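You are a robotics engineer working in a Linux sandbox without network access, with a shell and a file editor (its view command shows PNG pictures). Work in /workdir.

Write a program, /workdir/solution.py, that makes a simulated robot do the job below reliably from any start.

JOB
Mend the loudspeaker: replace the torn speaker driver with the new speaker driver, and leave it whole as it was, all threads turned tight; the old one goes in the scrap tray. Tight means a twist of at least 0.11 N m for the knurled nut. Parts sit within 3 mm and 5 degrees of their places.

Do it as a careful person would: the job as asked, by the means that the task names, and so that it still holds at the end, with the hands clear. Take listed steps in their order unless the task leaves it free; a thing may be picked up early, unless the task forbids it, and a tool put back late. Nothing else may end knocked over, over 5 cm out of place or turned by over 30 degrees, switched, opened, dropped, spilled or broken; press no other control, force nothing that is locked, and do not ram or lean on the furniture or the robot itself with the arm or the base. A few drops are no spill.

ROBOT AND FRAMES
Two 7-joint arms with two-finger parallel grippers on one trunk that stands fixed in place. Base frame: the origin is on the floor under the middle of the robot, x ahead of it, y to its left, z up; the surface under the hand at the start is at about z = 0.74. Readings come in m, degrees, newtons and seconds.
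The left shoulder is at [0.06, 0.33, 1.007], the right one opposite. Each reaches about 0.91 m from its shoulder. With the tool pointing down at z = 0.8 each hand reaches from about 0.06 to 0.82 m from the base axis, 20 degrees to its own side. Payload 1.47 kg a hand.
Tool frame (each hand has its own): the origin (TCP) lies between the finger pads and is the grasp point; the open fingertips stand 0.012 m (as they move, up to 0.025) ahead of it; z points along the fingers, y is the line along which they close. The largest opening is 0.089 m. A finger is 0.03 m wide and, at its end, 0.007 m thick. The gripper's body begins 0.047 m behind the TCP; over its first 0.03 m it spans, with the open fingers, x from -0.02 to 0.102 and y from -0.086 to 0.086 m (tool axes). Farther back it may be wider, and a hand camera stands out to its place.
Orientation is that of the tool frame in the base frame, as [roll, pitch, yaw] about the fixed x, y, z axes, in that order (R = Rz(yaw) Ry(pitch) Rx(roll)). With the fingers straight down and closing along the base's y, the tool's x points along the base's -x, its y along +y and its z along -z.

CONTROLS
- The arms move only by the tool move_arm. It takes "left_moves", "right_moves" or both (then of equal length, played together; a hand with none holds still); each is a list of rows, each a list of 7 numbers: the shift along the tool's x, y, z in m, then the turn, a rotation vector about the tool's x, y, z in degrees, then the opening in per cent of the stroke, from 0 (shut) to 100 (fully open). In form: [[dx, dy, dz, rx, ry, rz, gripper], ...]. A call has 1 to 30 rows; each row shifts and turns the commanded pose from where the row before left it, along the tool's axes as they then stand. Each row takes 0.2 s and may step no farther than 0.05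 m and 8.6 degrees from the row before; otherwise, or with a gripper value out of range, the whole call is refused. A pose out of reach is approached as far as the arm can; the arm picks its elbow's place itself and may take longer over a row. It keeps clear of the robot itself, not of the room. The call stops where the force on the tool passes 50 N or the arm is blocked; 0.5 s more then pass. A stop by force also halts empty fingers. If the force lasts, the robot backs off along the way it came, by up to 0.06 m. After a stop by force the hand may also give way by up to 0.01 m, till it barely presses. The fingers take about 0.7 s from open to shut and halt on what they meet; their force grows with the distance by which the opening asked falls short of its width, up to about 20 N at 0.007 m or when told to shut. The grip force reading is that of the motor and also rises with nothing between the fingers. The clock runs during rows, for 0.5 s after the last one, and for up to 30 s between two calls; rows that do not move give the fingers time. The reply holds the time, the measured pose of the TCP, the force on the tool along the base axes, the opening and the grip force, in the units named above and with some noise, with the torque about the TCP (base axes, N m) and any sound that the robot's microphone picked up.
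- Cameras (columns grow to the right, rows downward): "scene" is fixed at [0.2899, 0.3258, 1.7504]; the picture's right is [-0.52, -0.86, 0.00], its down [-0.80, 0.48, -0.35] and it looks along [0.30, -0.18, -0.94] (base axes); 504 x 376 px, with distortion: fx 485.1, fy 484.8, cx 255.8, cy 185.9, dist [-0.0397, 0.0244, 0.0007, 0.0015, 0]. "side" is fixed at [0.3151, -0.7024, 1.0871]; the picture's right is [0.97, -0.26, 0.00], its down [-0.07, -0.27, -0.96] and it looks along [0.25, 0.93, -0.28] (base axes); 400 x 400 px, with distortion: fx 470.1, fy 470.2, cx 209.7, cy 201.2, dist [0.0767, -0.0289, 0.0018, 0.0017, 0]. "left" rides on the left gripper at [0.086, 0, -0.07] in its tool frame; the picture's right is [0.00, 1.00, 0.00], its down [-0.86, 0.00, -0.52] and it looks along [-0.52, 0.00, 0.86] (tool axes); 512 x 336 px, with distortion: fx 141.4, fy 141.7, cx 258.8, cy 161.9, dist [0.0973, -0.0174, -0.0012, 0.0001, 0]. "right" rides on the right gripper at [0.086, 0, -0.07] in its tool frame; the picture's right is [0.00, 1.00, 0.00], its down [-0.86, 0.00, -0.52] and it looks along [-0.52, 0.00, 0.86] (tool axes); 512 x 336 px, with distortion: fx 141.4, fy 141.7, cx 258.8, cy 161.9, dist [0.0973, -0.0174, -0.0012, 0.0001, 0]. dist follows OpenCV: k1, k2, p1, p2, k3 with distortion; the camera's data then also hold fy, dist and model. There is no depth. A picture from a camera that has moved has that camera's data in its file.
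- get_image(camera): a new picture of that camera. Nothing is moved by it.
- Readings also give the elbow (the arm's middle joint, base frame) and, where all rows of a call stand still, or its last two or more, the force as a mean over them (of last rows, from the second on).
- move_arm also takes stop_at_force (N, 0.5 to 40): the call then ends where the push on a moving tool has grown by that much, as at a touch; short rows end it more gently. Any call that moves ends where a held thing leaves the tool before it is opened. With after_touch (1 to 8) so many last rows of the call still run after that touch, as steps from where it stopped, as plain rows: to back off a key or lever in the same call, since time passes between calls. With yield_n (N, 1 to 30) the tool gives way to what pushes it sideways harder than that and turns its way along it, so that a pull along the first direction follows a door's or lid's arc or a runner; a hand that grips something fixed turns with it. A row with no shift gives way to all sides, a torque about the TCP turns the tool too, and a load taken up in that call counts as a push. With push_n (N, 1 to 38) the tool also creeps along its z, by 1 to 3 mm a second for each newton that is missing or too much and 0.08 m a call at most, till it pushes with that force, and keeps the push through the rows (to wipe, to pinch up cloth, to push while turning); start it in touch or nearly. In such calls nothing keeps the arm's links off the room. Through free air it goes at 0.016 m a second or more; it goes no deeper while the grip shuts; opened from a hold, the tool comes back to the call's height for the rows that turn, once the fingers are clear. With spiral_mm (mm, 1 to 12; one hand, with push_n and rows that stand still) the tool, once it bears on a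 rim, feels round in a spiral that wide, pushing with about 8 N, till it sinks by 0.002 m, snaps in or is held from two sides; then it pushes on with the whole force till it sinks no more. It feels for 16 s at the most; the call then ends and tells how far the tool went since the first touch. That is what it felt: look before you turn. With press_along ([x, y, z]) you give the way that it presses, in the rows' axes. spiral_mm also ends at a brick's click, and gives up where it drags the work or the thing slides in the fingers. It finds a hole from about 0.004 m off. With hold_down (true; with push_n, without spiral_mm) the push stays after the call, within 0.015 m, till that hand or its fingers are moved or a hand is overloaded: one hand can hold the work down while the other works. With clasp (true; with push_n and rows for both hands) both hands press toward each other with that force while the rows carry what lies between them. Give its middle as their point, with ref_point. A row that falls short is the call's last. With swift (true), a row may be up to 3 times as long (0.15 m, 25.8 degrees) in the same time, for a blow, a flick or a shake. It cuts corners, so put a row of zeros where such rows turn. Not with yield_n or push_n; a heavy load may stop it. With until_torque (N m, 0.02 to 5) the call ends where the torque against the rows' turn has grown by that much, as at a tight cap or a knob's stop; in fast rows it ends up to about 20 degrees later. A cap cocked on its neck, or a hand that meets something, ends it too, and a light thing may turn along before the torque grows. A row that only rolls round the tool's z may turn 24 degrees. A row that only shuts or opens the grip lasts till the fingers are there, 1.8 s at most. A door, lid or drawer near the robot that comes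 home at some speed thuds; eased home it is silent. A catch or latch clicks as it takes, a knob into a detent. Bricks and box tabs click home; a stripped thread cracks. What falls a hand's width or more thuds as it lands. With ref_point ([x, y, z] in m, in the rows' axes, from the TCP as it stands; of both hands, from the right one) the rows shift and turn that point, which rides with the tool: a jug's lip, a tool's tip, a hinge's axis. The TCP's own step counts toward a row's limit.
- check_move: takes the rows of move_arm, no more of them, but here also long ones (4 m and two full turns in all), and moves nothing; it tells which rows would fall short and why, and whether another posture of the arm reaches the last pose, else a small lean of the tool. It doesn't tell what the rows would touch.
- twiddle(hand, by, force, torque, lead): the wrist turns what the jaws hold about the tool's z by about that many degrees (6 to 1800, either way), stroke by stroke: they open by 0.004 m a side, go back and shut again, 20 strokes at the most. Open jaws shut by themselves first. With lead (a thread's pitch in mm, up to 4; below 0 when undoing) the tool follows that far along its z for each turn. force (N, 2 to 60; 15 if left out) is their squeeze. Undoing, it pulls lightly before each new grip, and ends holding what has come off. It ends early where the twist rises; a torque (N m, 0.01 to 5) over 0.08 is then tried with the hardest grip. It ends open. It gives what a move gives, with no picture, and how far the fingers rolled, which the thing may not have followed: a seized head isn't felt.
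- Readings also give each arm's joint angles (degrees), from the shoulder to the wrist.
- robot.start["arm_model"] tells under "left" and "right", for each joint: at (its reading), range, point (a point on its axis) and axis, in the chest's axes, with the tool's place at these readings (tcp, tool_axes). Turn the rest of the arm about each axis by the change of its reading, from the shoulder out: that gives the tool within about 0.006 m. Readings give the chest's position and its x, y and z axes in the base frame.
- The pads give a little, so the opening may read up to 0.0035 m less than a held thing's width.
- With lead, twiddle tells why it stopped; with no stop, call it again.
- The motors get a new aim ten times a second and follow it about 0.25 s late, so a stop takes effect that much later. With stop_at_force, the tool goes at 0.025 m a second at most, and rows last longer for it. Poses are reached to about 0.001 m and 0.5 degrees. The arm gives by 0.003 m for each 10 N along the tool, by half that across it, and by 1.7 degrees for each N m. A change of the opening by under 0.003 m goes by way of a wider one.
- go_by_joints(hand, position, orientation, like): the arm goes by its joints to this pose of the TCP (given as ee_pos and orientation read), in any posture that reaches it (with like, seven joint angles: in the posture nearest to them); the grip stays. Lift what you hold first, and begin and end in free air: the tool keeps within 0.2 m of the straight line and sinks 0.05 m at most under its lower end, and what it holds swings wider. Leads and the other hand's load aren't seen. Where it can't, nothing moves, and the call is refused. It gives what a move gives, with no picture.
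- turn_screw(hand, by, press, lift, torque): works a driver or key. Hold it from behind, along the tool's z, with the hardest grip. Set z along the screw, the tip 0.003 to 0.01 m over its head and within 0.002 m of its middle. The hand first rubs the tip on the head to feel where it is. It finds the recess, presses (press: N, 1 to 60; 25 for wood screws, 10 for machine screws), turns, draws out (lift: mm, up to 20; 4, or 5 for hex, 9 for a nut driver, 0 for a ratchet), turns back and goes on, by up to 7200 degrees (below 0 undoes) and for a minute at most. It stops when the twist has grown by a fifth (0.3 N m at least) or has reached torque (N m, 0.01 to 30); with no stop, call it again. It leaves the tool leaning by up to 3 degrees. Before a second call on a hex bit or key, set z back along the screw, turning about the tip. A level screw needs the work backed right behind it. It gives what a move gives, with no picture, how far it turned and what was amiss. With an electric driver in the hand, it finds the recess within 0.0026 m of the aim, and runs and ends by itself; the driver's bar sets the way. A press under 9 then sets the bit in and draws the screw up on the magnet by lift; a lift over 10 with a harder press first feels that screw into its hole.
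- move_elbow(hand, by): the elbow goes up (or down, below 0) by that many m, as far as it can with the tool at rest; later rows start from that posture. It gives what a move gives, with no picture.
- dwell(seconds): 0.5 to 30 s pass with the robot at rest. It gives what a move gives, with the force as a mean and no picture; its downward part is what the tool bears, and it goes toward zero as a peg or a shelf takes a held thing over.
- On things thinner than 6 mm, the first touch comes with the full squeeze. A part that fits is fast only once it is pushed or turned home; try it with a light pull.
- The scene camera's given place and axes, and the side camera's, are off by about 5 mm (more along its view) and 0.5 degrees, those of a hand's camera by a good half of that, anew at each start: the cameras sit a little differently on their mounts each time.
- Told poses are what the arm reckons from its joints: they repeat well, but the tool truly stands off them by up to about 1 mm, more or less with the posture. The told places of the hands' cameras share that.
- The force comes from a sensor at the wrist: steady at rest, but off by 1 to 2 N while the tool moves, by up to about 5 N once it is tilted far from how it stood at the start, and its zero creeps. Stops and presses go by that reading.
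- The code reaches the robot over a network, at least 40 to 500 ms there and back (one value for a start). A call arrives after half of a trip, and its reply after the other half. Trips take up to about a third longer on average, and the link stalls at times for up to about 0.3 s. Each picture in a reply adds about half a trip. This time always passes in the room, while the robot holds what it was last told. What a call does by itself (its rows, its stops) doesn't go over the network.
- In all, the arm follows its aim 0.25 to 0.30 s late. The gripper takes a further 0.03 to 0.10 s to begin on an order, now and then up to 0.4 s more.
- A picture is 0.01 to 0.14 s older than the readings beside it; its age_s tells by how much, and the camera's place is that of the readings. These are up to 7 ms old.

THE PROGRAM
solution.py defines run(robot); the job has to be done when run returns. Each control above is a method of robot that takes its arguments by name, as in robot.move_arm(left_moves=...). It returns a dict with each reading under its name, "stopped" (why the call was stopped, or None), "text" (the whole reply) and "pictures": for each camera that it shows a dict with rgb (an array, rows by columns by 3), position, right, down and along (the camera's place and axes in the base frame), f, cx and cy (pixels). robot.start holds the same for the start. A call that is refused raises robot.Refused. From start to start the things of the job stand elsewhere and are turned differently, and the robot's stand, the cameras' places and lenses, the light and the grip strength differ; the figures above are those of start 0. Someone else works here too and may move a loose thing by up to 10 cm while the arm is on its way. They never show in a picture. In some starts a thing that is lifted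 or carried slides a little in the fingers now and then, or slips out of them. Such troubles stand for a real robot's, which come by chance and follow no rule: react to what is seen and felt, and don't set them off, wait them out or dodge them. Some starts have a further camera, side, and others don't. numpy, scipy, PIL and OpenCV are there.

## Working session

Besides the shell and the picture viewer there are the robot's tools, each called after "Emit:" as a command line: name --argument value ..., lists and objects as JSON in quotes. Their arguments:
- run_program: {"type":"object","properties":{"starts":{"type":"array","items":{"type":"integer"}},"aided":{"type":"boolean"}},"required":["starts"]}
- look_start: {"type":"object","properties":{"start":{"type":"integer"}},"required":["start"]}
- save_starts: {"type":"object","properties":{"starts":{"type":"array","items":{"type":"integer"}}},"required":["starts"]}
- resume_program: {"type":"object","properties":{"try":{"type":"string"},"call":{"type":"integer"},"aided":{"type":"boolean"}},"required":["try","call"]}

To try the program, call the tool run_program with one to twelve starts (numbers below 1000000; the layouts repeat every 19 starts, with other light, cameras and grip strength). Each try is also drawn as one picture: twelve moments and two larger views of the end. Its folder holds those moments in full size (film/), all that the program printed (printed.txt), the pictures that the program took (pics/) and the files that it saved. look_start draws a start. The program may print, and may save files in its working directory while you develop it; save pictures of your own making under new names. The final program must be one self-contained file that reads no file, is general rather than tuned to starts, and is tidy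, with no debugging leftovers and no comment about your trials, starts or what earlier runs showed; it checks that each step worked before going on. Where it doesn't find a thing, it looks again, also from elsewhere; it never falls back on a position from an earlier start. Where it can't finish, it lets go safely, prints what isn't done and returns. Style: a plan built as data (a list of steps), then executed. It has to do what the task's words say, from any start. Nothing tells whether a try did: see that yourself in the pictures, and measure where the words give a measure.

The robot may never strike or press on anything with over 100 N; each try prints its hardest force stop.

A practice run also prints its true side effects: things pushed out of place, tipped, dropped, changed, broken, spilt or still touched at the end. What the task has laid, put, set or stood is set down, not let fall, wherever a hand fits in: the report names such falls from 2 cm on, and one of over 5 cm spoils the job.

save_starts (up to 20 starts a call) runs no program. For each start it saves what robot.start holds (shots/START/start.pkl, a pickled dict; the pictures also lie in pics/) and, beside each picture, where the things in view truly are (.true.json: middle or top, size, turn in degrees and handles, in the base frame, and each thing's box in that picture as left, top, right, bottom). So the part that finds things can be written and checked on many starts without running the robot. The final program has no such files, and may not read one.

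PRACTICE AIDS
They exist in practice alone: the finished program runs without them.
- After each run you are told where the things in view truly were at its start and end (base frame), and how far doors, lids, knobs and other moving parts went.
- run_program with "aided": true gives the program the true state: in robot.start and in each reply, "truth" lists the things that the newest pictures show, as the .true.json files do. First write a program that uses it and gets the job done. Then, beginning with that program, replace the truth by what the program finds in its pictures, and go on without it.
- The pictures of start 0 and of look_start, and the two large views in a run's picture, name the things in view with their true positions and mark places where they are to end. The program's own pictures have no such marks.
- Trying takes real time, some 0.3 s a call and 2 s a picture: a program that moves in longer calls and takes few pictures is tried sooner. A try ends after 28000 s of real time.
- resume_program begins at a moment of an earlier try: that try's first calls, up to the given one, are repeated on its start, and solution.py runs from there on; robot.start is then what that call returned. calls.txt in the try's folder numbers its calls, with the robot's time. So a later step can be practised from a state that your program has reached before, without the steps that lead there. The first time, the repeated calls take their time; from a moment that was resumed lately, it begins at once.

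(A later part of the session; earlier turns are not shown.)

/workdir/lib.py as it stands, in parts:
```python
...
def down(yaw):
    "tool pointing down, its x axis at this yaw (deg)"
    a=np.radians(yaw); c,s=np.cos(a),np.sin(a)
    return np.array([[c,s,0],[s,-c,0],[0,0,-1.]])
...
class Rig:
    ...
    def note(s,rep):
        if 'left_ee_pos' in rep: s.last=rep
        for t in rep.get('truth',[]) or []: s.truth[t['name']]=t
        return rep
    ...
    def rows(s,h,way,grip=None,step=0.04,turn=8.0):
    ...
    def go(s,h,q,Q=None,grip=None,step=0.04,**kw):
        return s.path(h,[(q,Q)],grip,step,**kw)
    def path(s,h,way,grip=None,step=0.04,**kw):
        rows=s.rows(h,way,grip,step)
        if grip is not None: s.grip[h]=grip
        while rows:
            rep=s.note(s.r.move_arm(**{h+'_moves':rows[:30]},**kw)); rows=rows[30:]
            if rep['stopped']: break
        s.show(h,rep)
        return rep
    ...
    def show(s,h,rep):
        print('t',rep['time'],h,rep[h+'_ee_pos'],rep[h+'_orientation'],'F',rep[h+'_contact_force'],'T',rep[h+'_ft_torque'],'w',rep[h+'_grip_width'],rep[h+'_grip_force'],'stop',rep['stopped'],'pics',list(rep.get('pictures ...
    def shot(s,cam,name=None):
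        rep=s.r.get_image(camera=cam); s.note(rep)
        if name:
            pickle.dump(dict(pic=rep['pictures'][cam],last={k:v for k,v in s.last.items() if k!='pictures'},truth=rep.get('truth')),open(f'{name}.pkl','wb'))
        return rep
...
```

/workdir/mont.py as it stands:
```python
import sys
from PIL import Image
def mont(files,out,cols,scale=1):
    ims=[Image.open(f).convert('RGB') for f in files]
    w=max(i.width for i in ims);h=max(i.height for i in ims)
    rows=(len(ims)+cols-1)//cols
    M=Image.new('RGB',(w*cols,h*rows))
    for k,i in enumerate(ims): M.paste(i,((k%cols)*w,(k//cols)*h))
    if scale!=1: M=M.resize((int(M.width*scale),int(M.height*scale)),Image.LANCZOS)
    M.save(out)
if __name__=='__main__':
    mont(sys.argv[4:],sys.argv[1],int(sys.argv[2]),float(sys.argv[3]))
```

View /workdir/my/a.png

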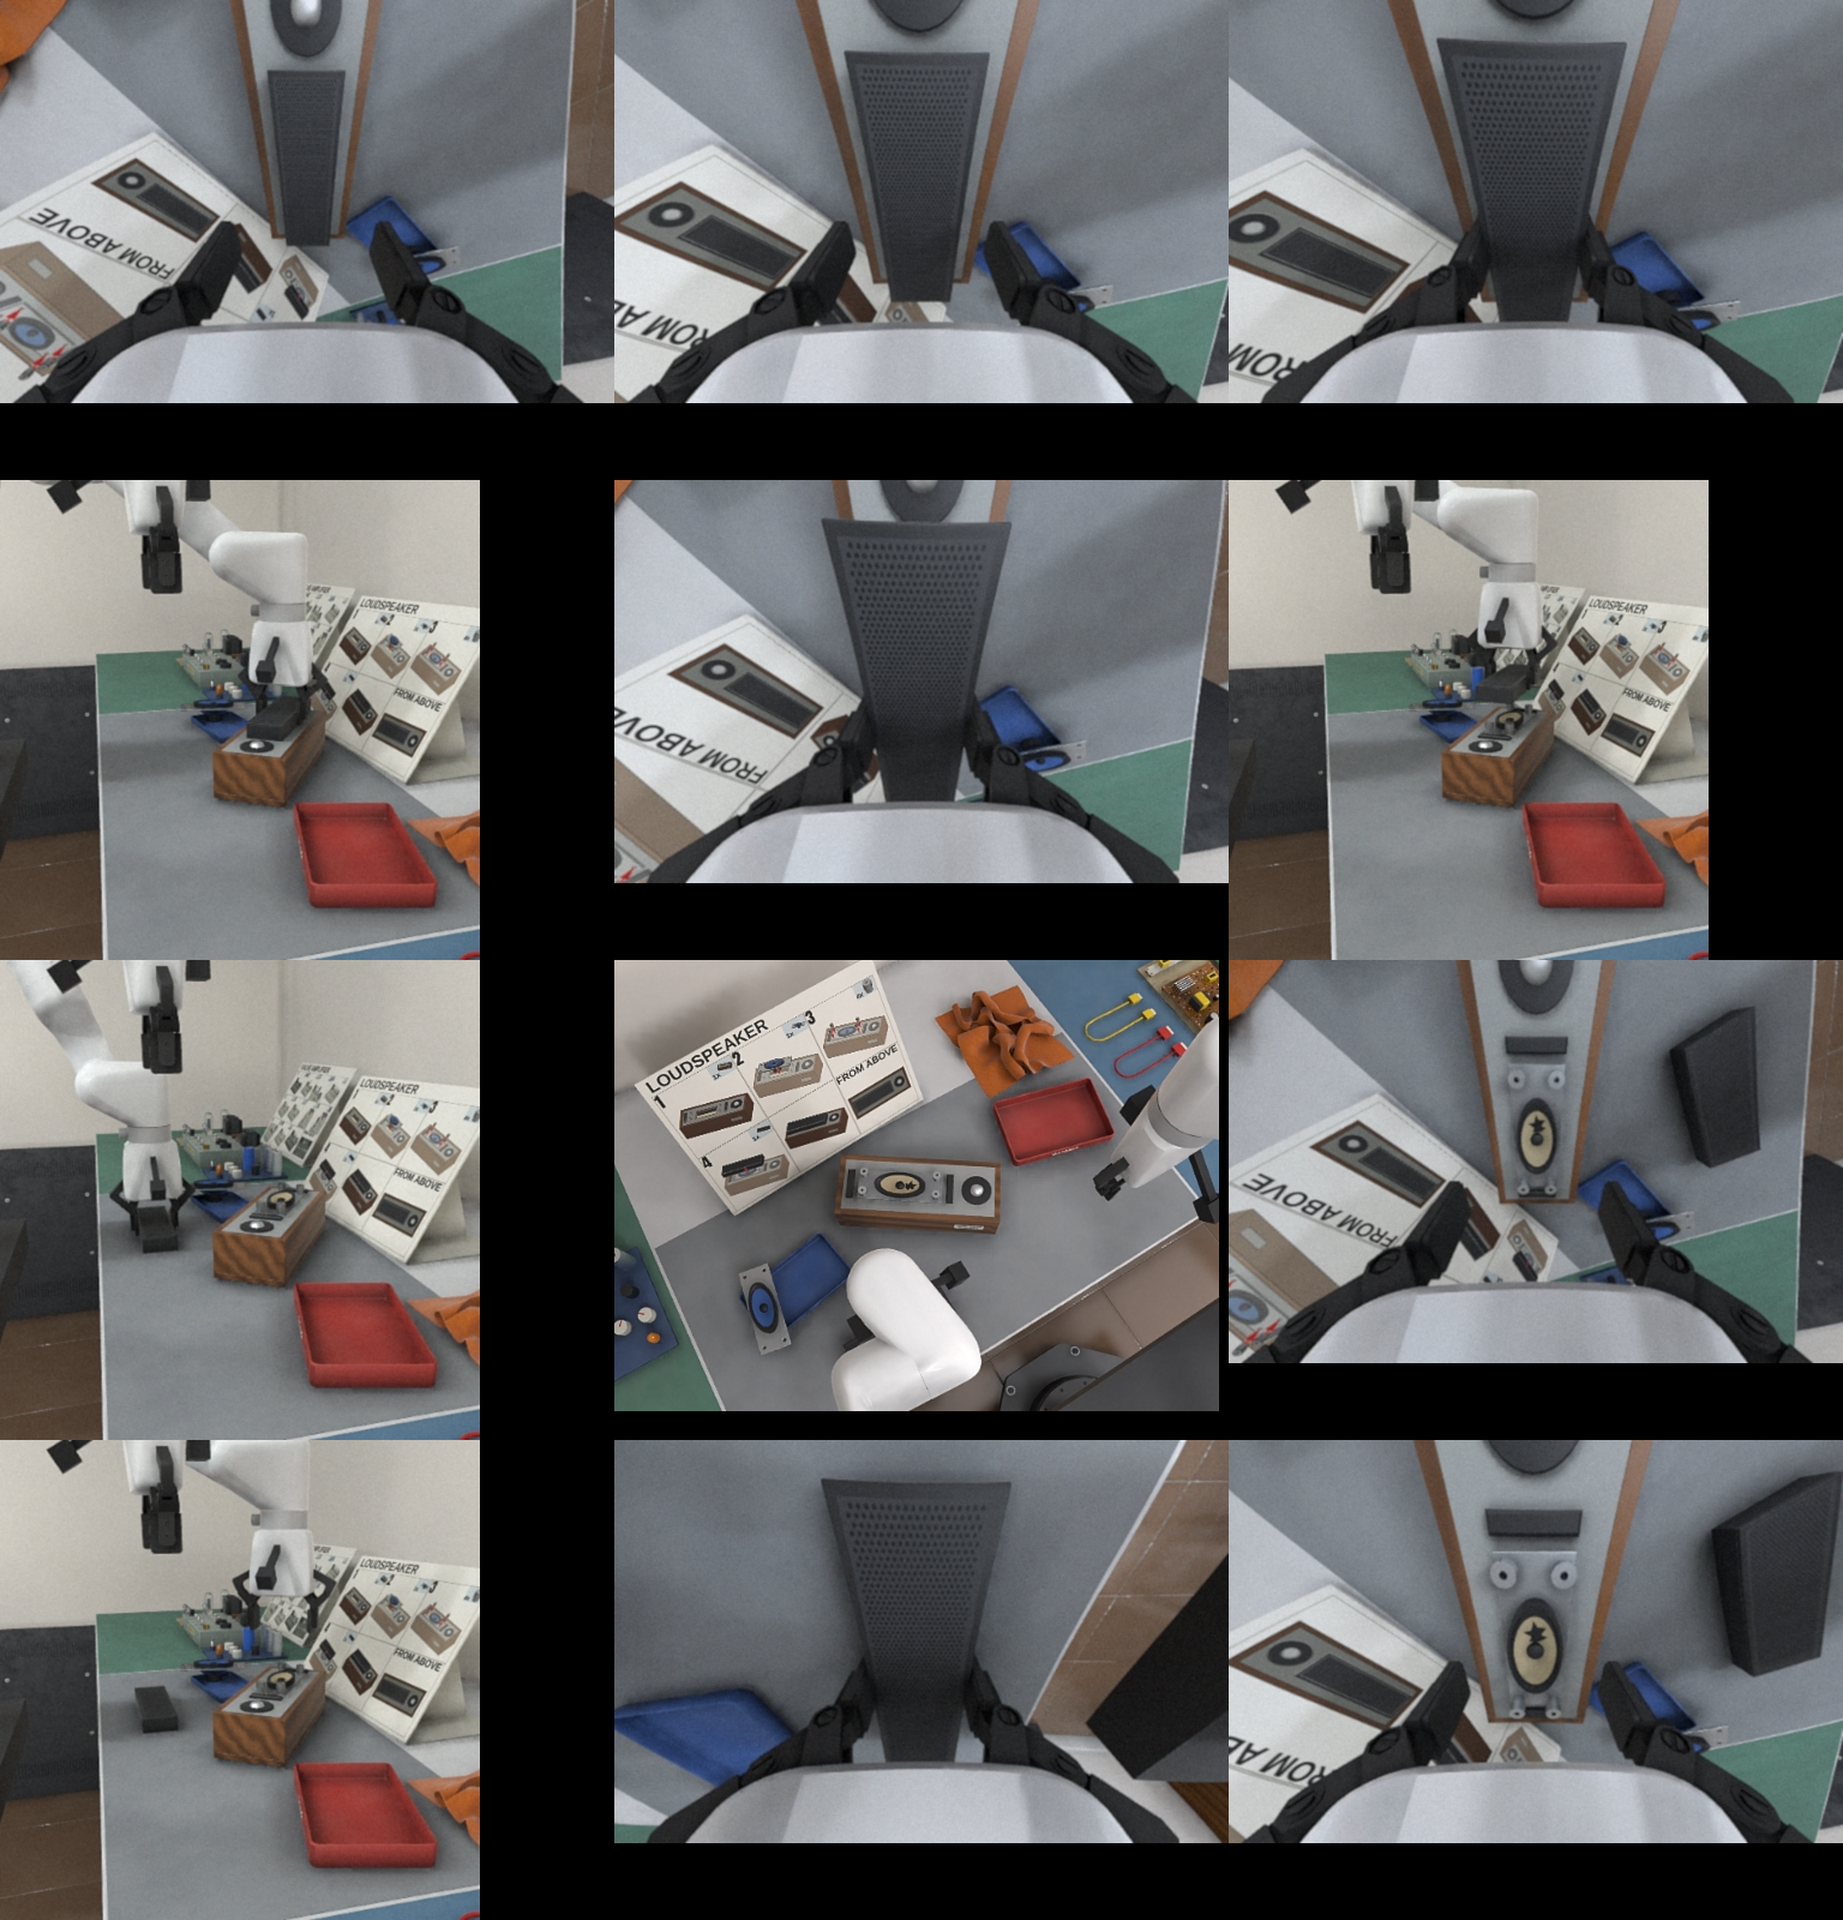

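```bash
cd /workdir; python3 - <<'E'
from PIL import Image
a=Image.open('runs/003_start0/pics/040_left.png').crop((180,20,330,250)).resize((900,1380),Image.BICUBIC)
b=Image.open('runs/003_start0/pics/035_scene.png').crop((170,150,330,240)).resize((960,540),Image.BICUBIC)
c=Image.open('runs/003_start0/pics/038_side.png').crop((150,170,290,280)).resize((980,770),Image.BICUBIC)
M=Image.new('RGB',(1880,1380));M.paste(a,(0,0));M.paste(b,(900,0));M.paste(c,(900,560));M.save('my/a.png')
E
```

```text
(no output)
```

View /workdir/my/a.png

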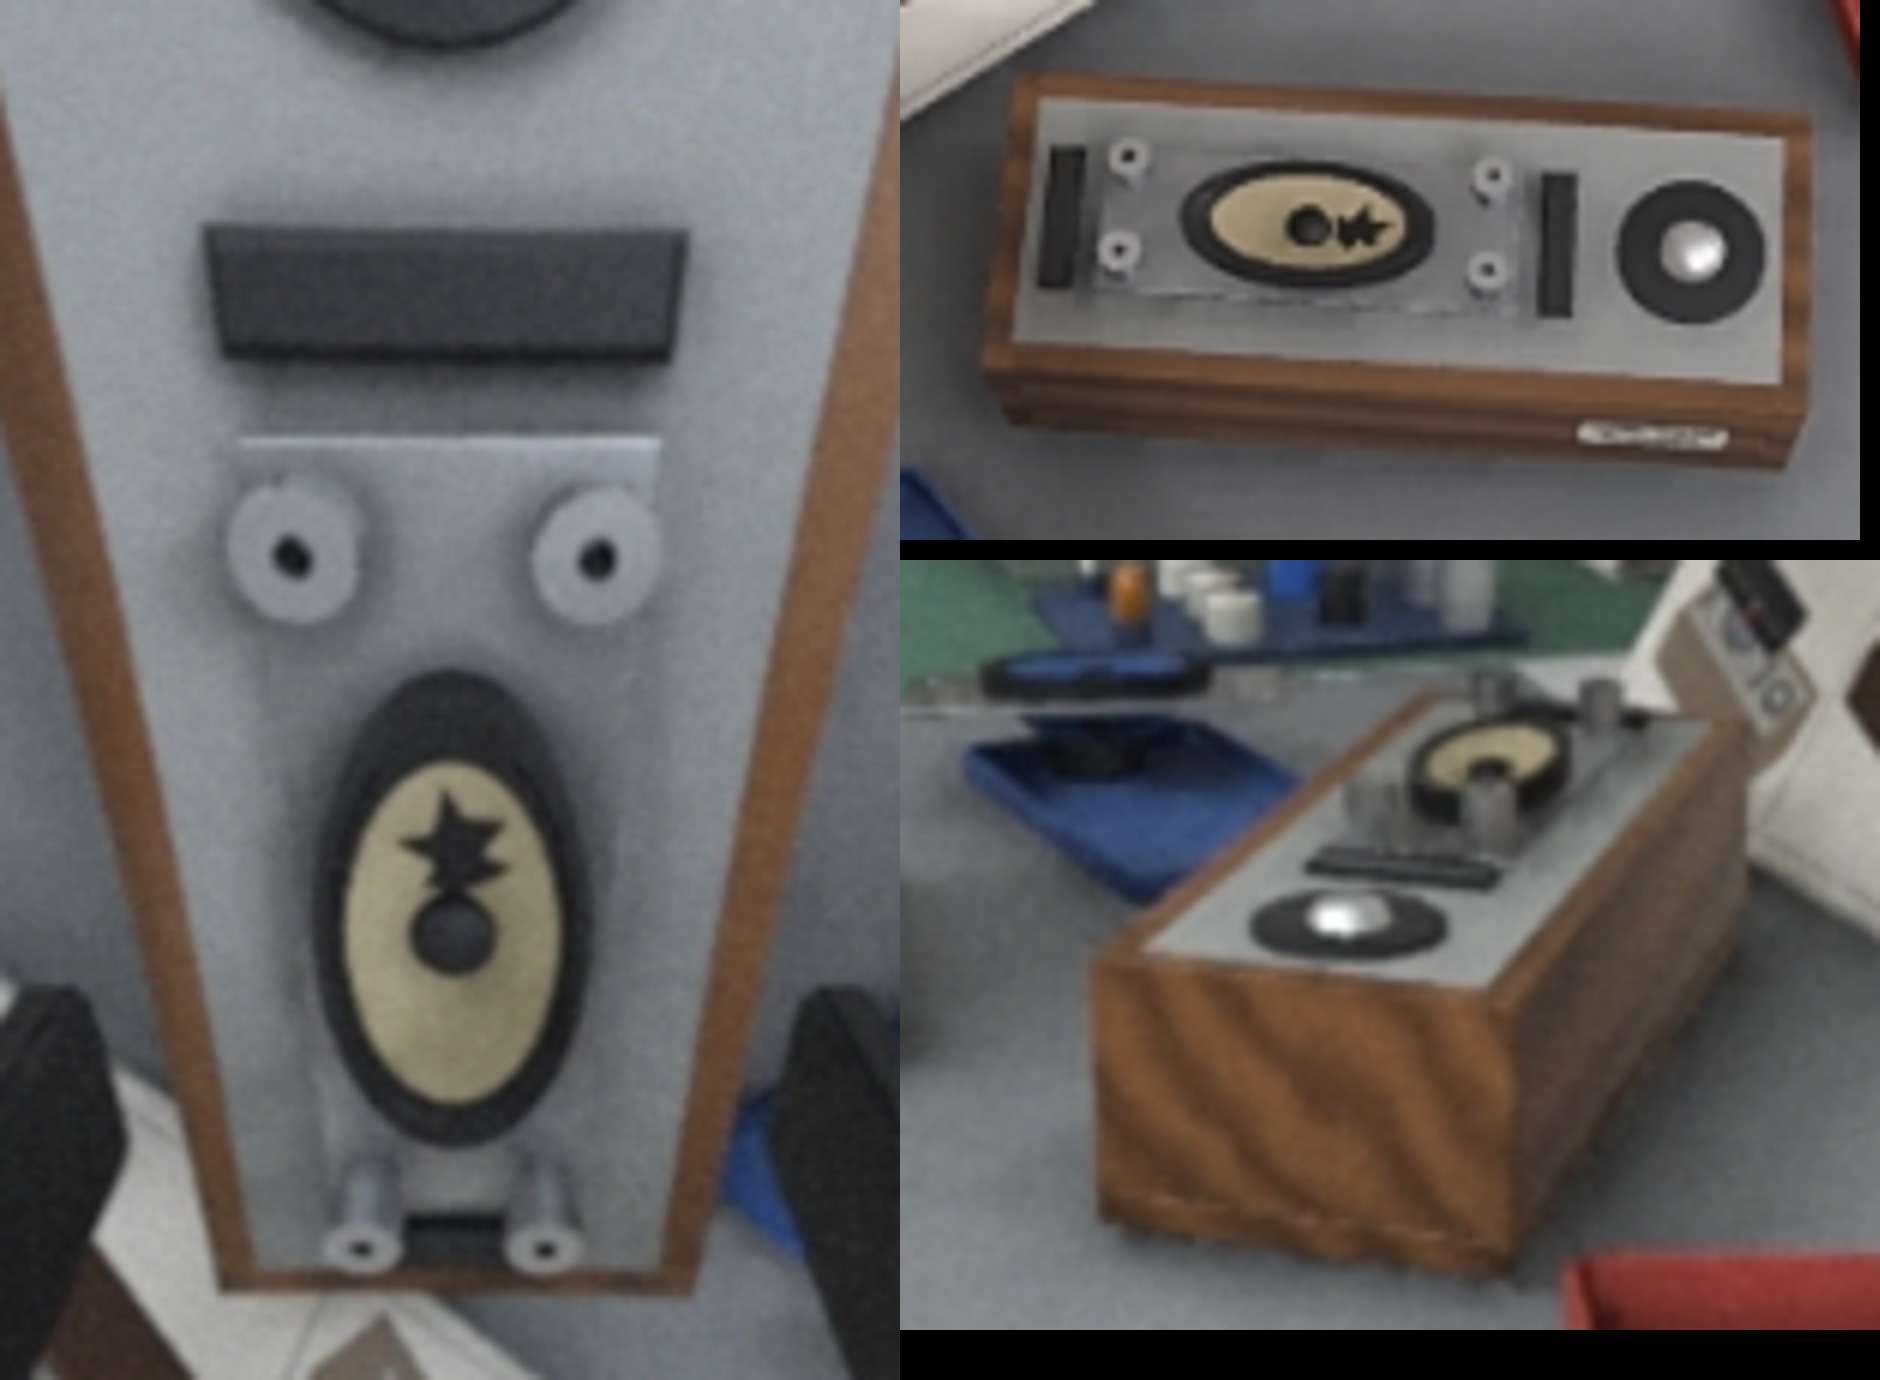

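```bash
cd /workdir; cat > solution.py <<'E'
import sys; sys.path.insert(0,'/workdir')
from lib import *
def run(robot):
    g=Rig(robot); h='left'
    def raw(rows,**k):
        rep=g.note(robot.move_arm(left_moves=rows,**k)); print(rows[0],len(rows),end=' '); g.show(h,rep); return rep
    g.show(h,g.note(robot.dwell(seconds=0.5)))
    g.go(h,[0.585,0.119,0.88],down(-124),grip=30)
    for k in range(3): raw([[0,0,0,0,0,0,30]])
    for k in range(8): raw([[0.0002,0,0,0,0,0,30]])
    for k in range(8): raw([[-0.0002,0,0,0,0,0,30]])
    for k in range(4): raw([[0,0.0003,0,0,0,0,30]])
    for k in range(4): raw([[0,-0.0003,0,0,0,0,30]])
    for k in range(4): raw([[0,0,0,0.2,0,0,30]])
    for k in range(4): raw([[0,0,0,-0.2,0,0,30]])
    g.shot('left')
    g.go(h,[0.585,0.119,0.847],down(-124),stop_at_force=5)
    g.shot('left')
    rep=g.note(robot.twiddle(hand=h,by=-720,force=30,lead=-0.7,torque=0.4)); print(rep['text']); g.show(h,rep)
    rep=g.shot('left'); print([t for t in rep['truth'] if 'nut' in t['name']])
    rep=g.note(robot.twiddle(hand=h,by=-1800,force=15,lead=-0.7)); print(rep['text']); g.show(h,rep)
    rep=g.shot('left'); print([t for t in rep['truth'] if 'nut' in t['name']])
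E
```

```text
(no output)
```

Emit:
resume_program --try "003_start0" --call 33 --aided true

```text
start 0: the program ran to its end; ended at 199 s after 44 calls; force stops 0; side effects: none; picture: runs/004_start0/film.png
truly, at the start (base frame, m): loudspeaker cabinet middle [0.588, 0.153, 0.783], turned -124.0 degrees; new speaker driver middle [0.548, 0.477, 0.765], turned 170.0 degrees; speaker grille middle [0.606, 0.18, 0.828], turned -124.0 degrees; speaker scrap top [0.593, -0.145, 0.744], turned -104.0 degrees; spares tray middle [0.562, 0.416, 0.747], turned -80.0 degrees; scrap tray middle [0.593, -0.145, 0.754], turned -104.0 degrees
truly, at the end (base frame, m): loudspeaker cabinet middle [0.588, 0.153, 0.783], turned -124.0 degrees; new speaker driver middle [0.548, 0.477, 0.765], turned 170.0 degrees; knurled nut middle [0.627, 0.241, 0.826], turned -124.0 degrees; knurled nut middle [0.655, 0.222, 0.826], turned -124.0 degrees; knurled nut middle [0.557, 0.138, 0.826], turned -124.0 degrees; knurled nut middle [0.585, 0.119, 0.83], turned 155.0 degrees; speaker grille middle [0.401, 0.299, 0.753], turned -90.0 degrees; torn speaker driver middle [0.606, 0.18, 0.806], turned -124.0 degrees; speaker scrap top [0.593, -0.145, 0.744], turned -104.0 degrees; scrap tray middle [0.593, -0.145, 0.754], turned -104.0 degrees; loudspeaker leaflet middle [0.846, 0.255, 0.873], turned -86.0 degrees; spares tray middle [0.562, 0.416, 0.747], turned -80.0 degrees; screen cloth middle [0.809, -0.172, 0.753], its own corners [[0.691, -0.276, 0.741], [0.902, -0.276, 0.741], [0.919, -0.079, 0.744], [0.701, -0.074, 0.742]], 43% lying open
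8, -0.0529, 1.0636]
right_orientation: [180.0, 0.0, 180.0]
right_contact_force: [0.3, 0.0, -0.1]
right_mean force: [-0.04, 0.06, -0.07]
right_ft_torque: [0.0, 0.04, 0.01]
right_grip_width: 0.0888
right_grip_force: 0.0
right_joint angles: [36.2, -9.8, 3.6, 111.6, 0.6, 78.2, -140.3]
right_elbow: [0.06, -0.3262, 1.3048]
chest position: [0.0, 0.0001, 1.0071]
chest axes: [[1.0, 0.0, 0.0], [0.0, 1.0, 0.0], [0.0, 0.0, 1.0]]
fingers rolled: -720.0
strokes: 5
t 124.4 left [0.5842, 0.1182, 0.8531] [-179.7, 0.5, 55.6] F [-0.2, 0.0, -0.1] T [0.0, -0.02, -0.01] w 0.0219 0.1 stop None pics [] J [31.3, 25.8, -10.8, 102.3, 6.5, 52.9, 73.2]
[{'name': 'knurled nut', 'centre': [0.557, 0.138, 0.826], 'size': [0.014, 0.014, 0.017], 'yaw': -124.0, 'tilt': 0, 'foot_top_z': [0.818, 0.835]}, {'name': 'knurled nut', 'centre': [0.585, 0.119, 0.828], 'size': [0.014, 0.014, 0.017], 'yaw': -125.0, 'tilt': 0, 'foot_top_z': [0.819, 0.836]}]
time: 198.2
left_ee_pos: [0.5845, 0.1194, 0.8555]
left_orientation: [-178.9, -0.1, 165.4]
left_contact_force: [0.0, 0.2, 0.0]
left_mean force: [-0.15, 0.15, -0.11]
left_ft_torque: [-0.04, 0.01, 0.01]
left_grip_width: 0.0219
left_grip_force: 0.1
left_joint angles: [46.9, 28.0, -29.4, 102.4, 17.9, 54.1, 175.2]
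left_elbow: [0.2, 0.218, 1.2439]
right_ee_pos: [0.3878, -0.0529, 1.0636]
right_orientation: [180.0, 0.0, 180.0]
right_contact_force: [-0.3, 0.2, 0.1]
right_mean force: [-0.22, 0.0, 0.16]
right_ft_torque: [-0.04, -0.04, 0.0]
right_grip_width: 0.0888
right_grip_force: 0.0
right_joint angles: [36.2, -9.8, 3.6, 111.6, 0.6, 78.2, -140.3]
right_elbow: [0.06, -0.3262, 1.3048]
chest position: [0.0, 0.0001, 1.0071]
chest axes: [[1.0, 0.0, 0.0], [0.0, 1.0, 0.0], [0.0, 0.0, 1.0]]
fingers rolled: -1010.0
strokes: 7
t 198.2 left [0.5845, 0.1194, 0.8555] [-178.9, -0.1, 165.4] F [0.0, 0.2, 0.0] T [-0.04, 0.01, 0.01] w 0.0219 0.1 stop None pics [] J [46.9, 28.0, -29.4, 102.4, 17.9, 54.1, 175.2]
[{'name': 'knurled nut', 'centre': [0.627, 0.241, 0.826], 'size': [0.014, 0.014, 0.017], 'yaw': -124.0, 'tilt': 0, 'foot_top_z': [0.818, 0.835]}, {'name': 'knurled nut', 'centre': [0.655, 0.222, 0.826], 'size': [0.014, 0.014, 0.017], 'yaw': -124.0, 'tilt': 0, 'foot_top_z': [0.818, 0.835]}, {'name': 'knurled nut', 'centre': [0.557, 0.138, 0.826], 'size': [0.014, 0.014, 0.017], 'yaw': -124.0, 'tilt': 0, 'foot_top_z': [0.818, 0.835]}, {'name': 'knurled nut', 'centre': [0.585, 0.119, 0.83], 'size': [0.014, 0.014, 0.017], 'yaw': 155.0, 'tilt': 0, 'foot_top_z': [0.821, 0.838]}]
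```

```bash
cd /workdir; grep -E 't [0-9.]+ left' runs/004_start0/printed.txt | cut -c1-220; tail -5 runs/004_start0/calls.txt;  ls runs/004_start0/pics/*.png
```

```text
t 38.5 left [0.6057, 0.1803, 0.8609] [-179.8, -0.1, -124.1] F [0.0, 0.2, -0.2] T [-0.05, 0.01, -0.01] w 0.0888 0.1 stop None pics [] J [10.4, 24.6, 5.5, 102.6, -2.6, 52.8, -107.1]
t 39.6 left [0.5856, 0.1193, 0.8802] [-179.7, 0.4, -123.7] F [0.3, 0.2, -0.2] T [-0.03, 0.05, 0.0] w 0.0267 0.1 stop None pics [] J [15.5, 23.1, 7.4, 101.5, -3.9, 55.3, -99.2]
[0, 0, 0, 0, 0, 0, 30] 1 t 40.5 left [0.5855, 0.1192, 0.8796] [-179.8, 0.2, -123.8] F [0.3, 0.3, -0.3] T [-0.05, 0.04, 0.0] w 0.0267 0.0 stop None pics [] J [15.4, 23.2, 7.4, 101.5, -3.8, 55.3, -99.4]
[0, 0, 0, 0, 0, 0, 30] 1 t 41.4 left [0.5855, 0.1192, 0.8797] [-179.8, 0.2, -123.8] F [0.1, 0.3, 0.0] T [-0.05, 0.02, 0.0] w 0.0267 0.1 stop None pics [] J [15.4, 23.2, 7.4, 101.5, -3.8, 55.3, -99.4]
[0, 0, 0, 0, 0, 0, 30] 1 t 42.4 left [0.5855, 0.1192, 0.8797] [-179.8, 0.2, -123.8] F [0.1, 0.2, -0.2] T [-0.05, 0.01, 0.0] w 0.0267 0.2 stop None pics [] J [15.4, 23.2, 7.4, 101.5, -3.8, 55.3, -99.3]
[0.0002, 0, 0, 0, 0, 0, 30] 1 t 43.3 left [0.5855, 0.1192, 0.8797] [-179.8, 0.2, -123.8] F [0.1, 0.2, -0.2] T [-0.03, 0.02, 0.0] w 0.0267 0.0 stop None pics [] J [15.4, 23.2, 7.4, 101.5, -3.8, 55.3, -99.4]
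[0.0002, 0, 0, 0, 0, 0, 30] 1 t 44.2 left [0.5855, 0.1192, 0.8797] [-179.8, 0.2, -123.8] F [0.0, 0.3, -0.3] T [-0.05, 0.0, 0.0] w 0.0267 0.0 stop None pics [] J [15.4, 23.2, 7.4, 101.5, -3.8, 55.3, -99.3]
[0.0002, 0, 0, 0, 0, 0, 30] 1 t 45.1 left [0.5855, 0.1192, 0.8797] [-179.8, 0.2, -123.8] F [0.1, 0.2, -0.1] T [-0.04, 0.01, 0.0] w 0.0267 0.1 stop None pics [] J [15.4, 23.2, 7.4, 101.5, -3.8, 55.3, -99.3]
[0.0002, 0, 0, 0, 0, 0, 30] 1 t 46.0 left [0.585, 0.1185, 0.8795] [-179.8, 0.2, -123.8] F [-0.1, 0.1, -0.1] T [-0.02, -0.01, -0.01] w 0.0267 0.0 stop None pics [] J [15.5, 23.2, 7.5, 101.5, -3.8, 55.3, -99.2]
[0.0002, 0, 0, 0, 0, 0, 30] 1 t 47.0 left [0.5851, 0.1186, 0.8796] [-179.8, 0.2, -123.8] F [0.1, 0.3, -0.2] T [-0.04, 0.02, -0.01] w 0.0267 0.0 stop None pics [] J [15.5, 23.1, 7.5, 101.5, -3.8, 55.3, -99.2]
[0.0002, 0, 0, 0, 0, 0, 30] 1 t 47.9 left [0.5851, 0.1186, 0.8796] [-179.8, 0.2, -123.8] F [-0.1, 0.3, -0.1] T [-0.05, -0.01, 0.0] w 0.0267 0.0 stop None pics [] J [15.5, 23.2, 7.5, 101.5, -3.8, 55.3, -99.2]
[0.0002, 0, 0, 0, 0, 0, 30] 1 t 48.8 left [0.5851, 0.1186, 0.8796] [-179.8, 0.2, -123.8] F [0.0, 0.2, -0.1] T [-0.03, 0.01, -0.01] w 0.0267 0.0 stop None pics [] J [15.5, 23.2, 7.5, 101.5, -3.8, 55.3, -99.2]
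[0.0002, 0, 0, 0, 0, 0, 30] 1 t 49.7 left [0.5851, 0.1186, 0.8796] [-179.8, 0.2, -123.8] F [0.0, 0.3, 0.0] T [-0.05, -0.01, -0.01] w 0.0267 0.1 stop None pics [] J [15.5, 23.2, 7.5, 101.5, -3.8, 55.3, -99.2]
[-0.0002, 0, 0, 0, 0, 0, 30] 1 t 50.6 left [0.5851, 0.1186, 0.8796] [-179.8, 0.2, -123.8] F [0.0, 0.3, 0.0] T [-0.06, 0.01, -0.01] w 0.0267 0.1 stop None pics [] J [15.5, 23.2, 7.5, 101.5, -3.8, 55.3, -99.2]
[-0.0002, 0, 0, 0, 0, 0, 30] 1 t 51.5 left [0.5851, 0.1186, 0.8796] [-179.8, 0.2, -123.8] F [0.0, 0.3, -0.1] T [-0.05, 0.0, 0.0] w 0.0267 0.0 stop None pics [] J [15.5, 23.2, 7.5, 101.5, -3.8, 55.3, -99.2]
[-0.0002, 0, 0, 0, 0, 0, 30] 1 t 52.5 left [0.5851, 0.1186, 0.8796] [-179.8, 0.2, -123.8] F [-0.1, 0.3, 0.0] T [-0.06, -0.02, 0.0] w 0.0267 0.0 stop None pics [] J [15.5, 23.2, 7.5, 101.5, -3.8, 55.3, -99.2]
[-0.0002, 0, 0, 0, 0, 0, 30] 1 t 53.4 left [0.5851, 0.1186, 0.8796] [-179.8, 0.2, -123.7] F [-0.1, 0.3, 0.1] T [-0.04, -0.01, 0.0] w 0.0267 0.1 stop None pics [] J [15.5, 23.2, 7.5, 101.5, -3.8, 55.3, -99.2]
[-0.0002, 0, 0, 0, 0, 0, 30] 1 t 54.3 left [0.5851, 0.1186, 0.8796] [-179.8, 0.2, -123.8] F [0.0, 0.3, 0.0] T [-0.05, 0.0, 0.0] w 0.0267 0.1 stop None pics [] J [15.5, 23.2, 7.5, 101.5, -3.8, 55.3, -99.2]
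[-0.0002, 0, 0, 0, 0, 0, 30] 1 t 55.2 left [0.5856, 0.1192, 0.8796] [-179.8, 0.2, -123.7] F [-0.2, 0.1, -0.1] T [-0.02, -0.04, -0.01] w 0.0267 0.0 stop None pics [] J [15.4, 23.2, 7.4, 101.5, -3.8, 55.3, -99.3]
[-0.0002, 0, 0, 0, 0, 0, 30] 1 t 56.1 left [0.5855, 0.1192, 0.8795] [-179.8, 0.2, -123.7] F [-0.3, 0.2, -0.2] T [-0.03, -0.04, -0.01] w 0.0267 0.1 stop None pics [] J [15.4, 23.2, 7.4, 101.5, -3.8, 55.3, -99.3]
[-0.0002, 0, 0, 0, 0, 0, 30] 1 t 57.1 left [0.5855, 0.1192, 0.8796] [-179.8, 0.2, -123.7] F [0.0, 0.2, -0.2] T [-0.03, 0.0, 0.0] w 0.0267 0.1 stop None pics [] J [15.4, 23.2, 7.4, 101.5, -3.8, 55.3, -99.3]
[0, 0.0003, 0, 0, 0, 0, 30] 1 t 58.0 left [0.5845, 0.1196, 0.8795] [-179.8, 0.2, -123.8] F [-0.1, 0.1, -0.2] T [-0.02, -0.01, 0.0] w 0.0267 0.1 stop None pics [] J [15.4, 23.0, 7.4, 101.8, -3.8, 55.2, -99.4]
[0, 0.0003, 0, 0, 0, 0, 30] 1 t 58.9 left [0.5846, 0.1196, 0.8795] [-179.8, 0.2, -123.8] F [0.0, -0.1, -0.1] T [0.0, 0.0, 0.0] w 0.0267 0.0 stop None pics [] J [15.4, 23.0, 7.4, 101.7, -3.8, 55.2, -99.4]
[0, 0.0003, 0, 0, 0, 0, 30] 1 t 59.8 left [0.5845, 0.1196, 0.8795] [-179.8, 0.2, -123.8] F [-0.3, 0.1, -0.1] T [-0.01, -0.04, 0.0] w 0.0267 0.0 stop None pics [] J [15.4, 23.0, 7.4, 101.7, -3.8, 55.2, -99.4]
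[0, 0.0003, 0, 0, 0, 0, 30] 1 t 60.7 left [0.5845, 0.1196, 0.8795] [-179.8, 0.2, -123.8] F [-0.2, 0.0, 0.0] T [-0.01, -0.03, 0.0] w 0.0267 0.1 stop None pics [] J [15.4, 23.0, 7.4, 101.7, -3.8, 55.2, -99.4]
[0, -0.0003, 0, 0, 0, 0, 30] 1 t 61.6 left [0.5845, 0.1196, 0.8795] [-179.8, 0.2, -123.8] F [-0.2, 0.2, -0.2] T [-0.04, -0.03, 0.0] w 0.0267 0.0 stop None pics [] J [15.4, 23.0, 7.4, 101.7, -3.8, 55.2, -99.4]
[0, -0.0003, 0, 0, 0, 0, 30] 1 t 62.5 left [0.5845, 0.1196, 0.8795] [-179.8, 0.2, -123.8] F [-0.2, 0.2, -0.2] T [-0.03, -0.03, 0.0] w 0.0267 0.0 stop None pics [] J [15.4, 23.0, 7.4, 101.7, -3.8, 55.2, -99.4]
[0, -0.0003, 0, 0, 0, 0, 30] 1 t 63.5 left [0.5845, 0.1196, 0.8795] [-179.8, 0.2, -123.8] F [-0.2, 0.0, -0.1] T [-0.01, -0.02, 0.0] w 0.0267 0.1 stop None pics [] J [15.4, 23.0, 7.4, 101.7, -3.8, 55.2, -99.4]
[0, -0.0003, 0, 0, 0, 0, 30] 1 t 64.4 left [0.5855, 0.119, 0.8797] [-179.8, 0.2, -123.8] F [-0.4, 0.0, 0.0] T [-0.01, -0.06, 0.0] w 0.0267 0.0 stop None pics [] J [15.4, 23.2, 7.4, 101.4, -3.8, 55.3, -99.3]
[0, 0, 0, 0.2, 0, 0, 30] 1 t 65.3 left [0.5855, 0.119, 0.8798] [-179.8, 0.2, -123.8] F [-0.2, 0.0, 0.0] T [-0.01, -0.04, 0.0] w 0.0267 0.1 stop None pics [] J [15.4, 23.2, 7.4, 101.5, -3.8, 55.3, -99.3]
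[0, 0, 0, 0.2, 0, 0, 30] 1 t 66.2 left [0.5855, 0.119, 0.8798] [-179.8, 0.2, -123.8] F [-0.2, 0.0, -0.1] T [0.0, -0.04, 0.0] w 0.0267 0.0 stop None pics [] J [15.4, 23.2, 7.4, 101.5, -3.8, 55.3, -99.3]
[0, 0, 0, 0.2, 0, 0, 30] 1 t 67.1 left [0.5853, 0.1191, 0.8798] [-179.3, 0.3, -123.8] F [-0.3, 0.2, -0.1] T [-0.03, -0.04, 0.0] w 0.0267 0.0 stop None pics [] J [15.3, 22.8, 7.5, 102.1, -3.7, 54.5, -99.4]
[0, 0, 0, 0.2, 0, 0, 30] 1 t 68.0 left [0.5854, 0.1191, 0.8798] [-179.3, 0.3, -123.7] F [-0.1, 0.0, -0.2] T [-0.01, -0.01, 0.0] w 0.0267 0.2 stop None pics [] J [15.3, 22.8, 7.5, 102.1, -3.7, 54.5, -99.4]
[0, 0, 0, -0.2, 0, 0, 30] 1 t 69.0 left [0.5854, 0.1191, 0.8798] [-179.3, 0.3, -123.8] F [-0.1, 0.2, 0.0] T [-0.03, -0.02, 0.0] w 0.0267 0.1 stop None pics [] J [15.3, 22.8, 7.5, 102.1, -3.7, 54.5, -99.4]
[0, 0, 0, -0.2, 0, 0, 30] 1 t 69.9 left [0.5854, 0.1191, 0.8798] [-179.3, 0.3, -123.7] F [-0.3, 0.0, -0.3] T [-0.01, -0.04, 0.01] w 0.0267 0.0 stop None pics [] J [15.3, 22.8, 7.5, 102.1, -3.7, 54.5, -99.4]
[0, 0, 0, -0.2, 0, 0, 30] 1 t 70.8 left [0.5856, 0.119, 0.8797] [-179.8, 0.2, -123.8] F [-0.1, 0.4, 0.0] T [-0.06, -0.01, -0.01] w 0.0267 0.0 stop None pics [] J [15.4, 23.2, 7.4, 101.5, -3.8, 55.3, -99.3]
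[0, 0, 0, -0.2, 0, 0, 30] 1 t 71.8 left [0.5855, 0.1191, 0.8798] [-179.8, 0.2, -123.8] F [-0.3, 0.2, -0.1] T [-0.04, -0.03, 0.0] w 0.0267 0.1 stop None pics [] J [15.4, 23.2, 7.4, 101.5, -3.8, 55.3, -99.3]
t 74.3 left [0.5846, 0.1192, 0.8514] [179.7, 0.2, -124.2] F [-0.7, 0.5, 0.7] T [-0.01, 0.0, -0.02] w 0.0267 0.3 stop stopped in row 1 (left hand): the force on the tool changed by as much as was asked; the commanded pose
t 124.4 left [0.5842, 0.1182, 0.8531] [-179.7, 0.5, 55.6] F [-0.2, 0.0, -0.1] T [0.0, -0.02, -0.01] w 0.0219 0.1 stop None pics [] J [31.3, 25.8, -10.8, 102.3, 6.5, 52.9, 73.2]
t 198.2 left [0.5845, 0.1194, 0.8555] [-178.9, -0.1, 165.4] F [0.0, 0.2, 0.0] T [-0.04, 0.01, 0.01] w 0.0219 0.1 stop None pics [] J [46.9, 28.0, -29.4, 102.4, 17.9, 54.1, 175.2]
73 74.5 s get_image
74 124.4 s twiddle
75 124.6 s get_image
76 198.2 s twiddle
77 198.3 s get_image
runs/004_start0/pics/085_left.png
runs/004_start0/pics/087_left.png
runs/004_start0/pics/090_left.png
runs/004_start0/pics/093_left.png
```

```bash
cd /workdir; grep -E 'stopped in' runs/004_start0/printed.txt | cut -c120-900; python3 mont.py my/a.png 2 1.8 runs/004_start0/pics/*.png
```

```text
opped in row 1 (left hand): the force on the tool changed by as much as was asked; the commanded pose now lies on the row's line, as far along as the tool got pics [] J [15.4, 25.6, 7.5, 102.6, -4.4, 52.3, -99.3]
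```

View /workdir/my/a.png

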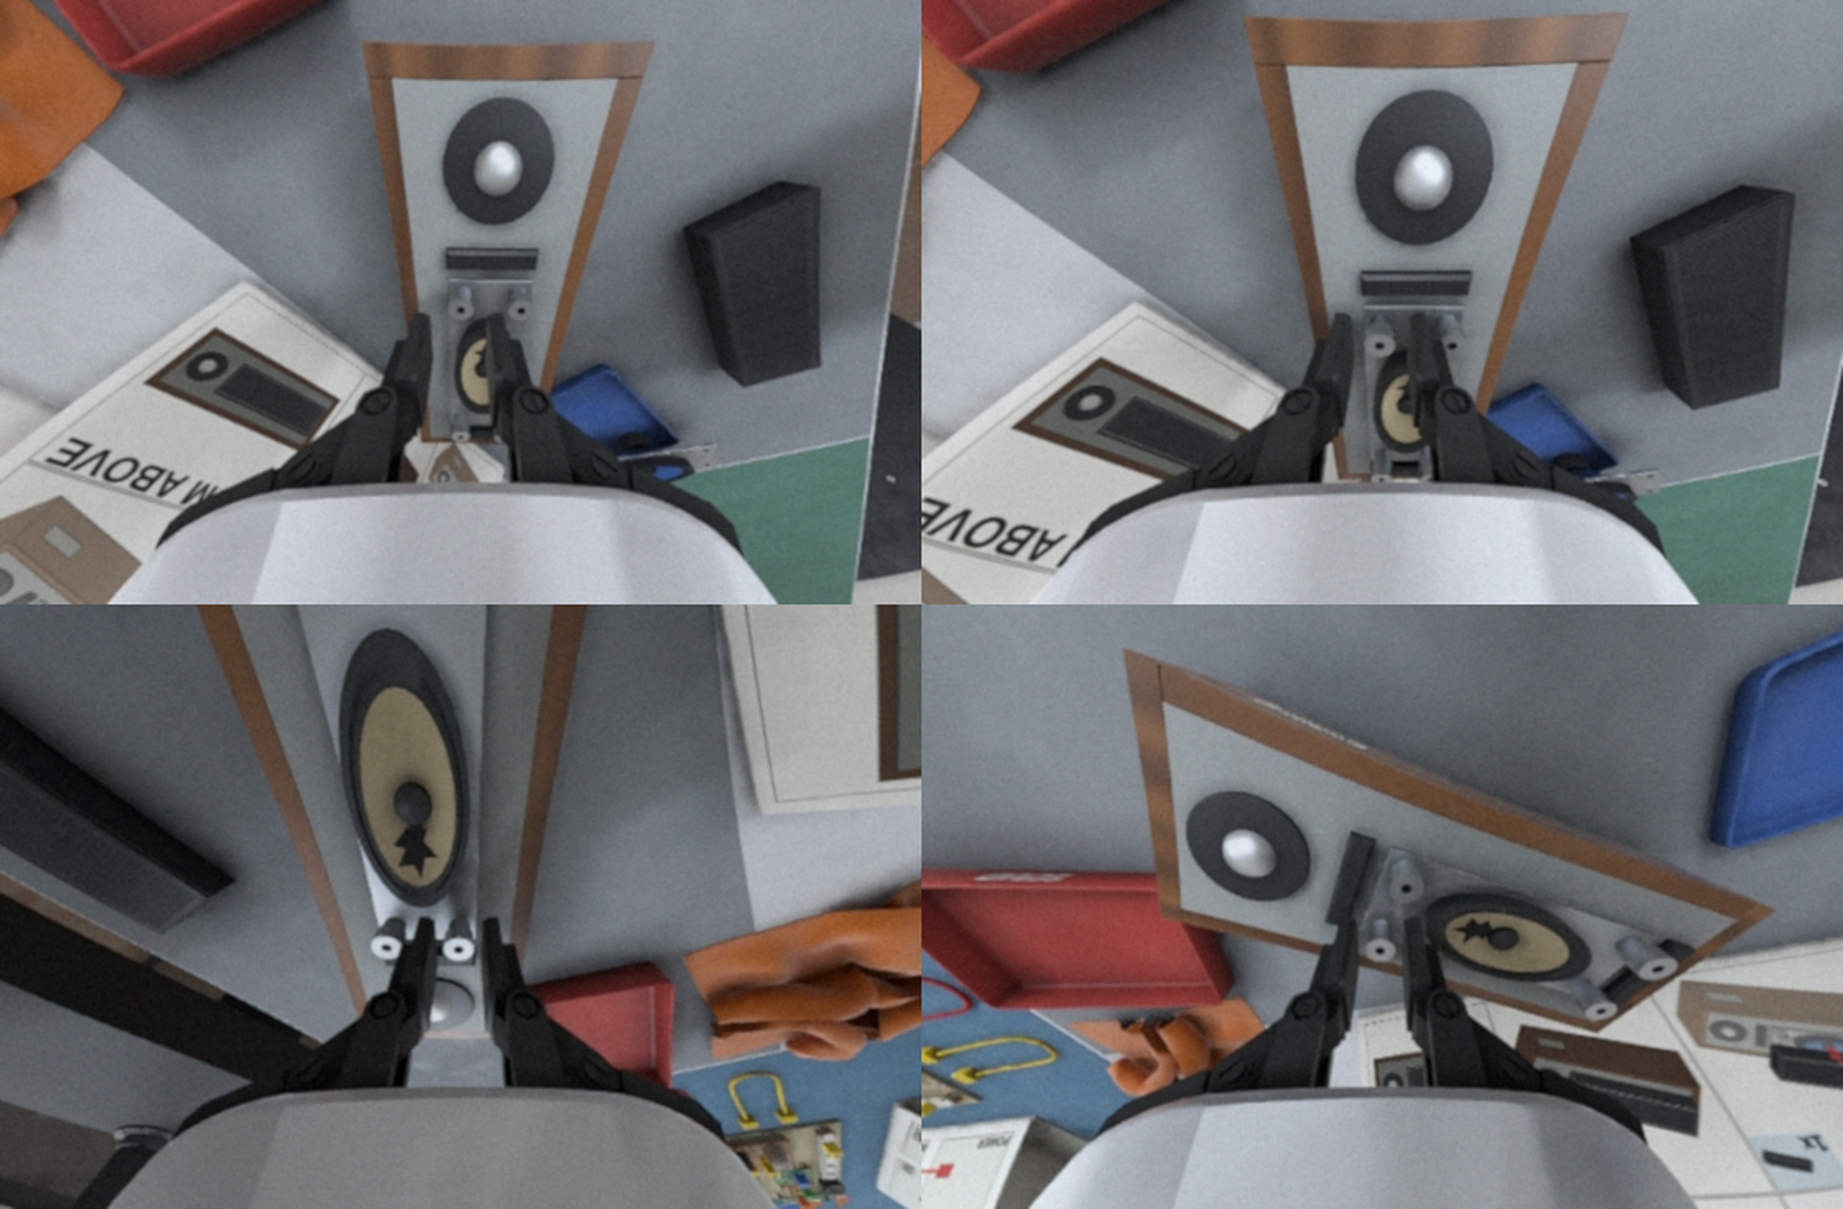

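```bash
cd /workdir; cat > solution.py <<'E'
import sys,time; sys.path.insert(0,'/workdir')
from lib import *
def run(robot):
    g=Rig(robot); h='left'
    def raw(rows,**k):
        t=time.time()
        rep=g.note(robot.move_arm(left_moves=rows,**k)); print(rows[0],len(rows),round(time.time()-t,1),end=' '); g.show(h,rep)
        print([l for l in rep['text'].split('\n') if 'mean' in l and 'left' in l or 'sound' in l or 'heard' in l], [(t['centre'],t['yaw'],t['tilt']) for t in rep['truth'] if 'nut' in t['name']])
        return rep
    o=25
    for k in range(10):
        raw([[0,0,0,0,0,24,o]]*10+[[0,0,0,0,0,0,o]])
        raw([[0,0,0,0,0,0,0]]*3)
        raw([[0,0,0,0,0,-24,0]]*10+[[0,0,-0.0005,0,0,0,0]]+[[0,0,0,0,0,0,0]]*2)
        rep=raw([[0,0,-0.001,0,0,0,0]]+[[0,0,0,0,0,0,0]]*3)
        if abs(rep['left_contact_force'][2])<1: break
        raw([[0,0,0.001,0,0,0,0]]+[[0,0,0,0,0,0,o]]*2)
        if k%3==2: g.shot('left')
    g.shot('left')
E
```

```text
(no output)
```

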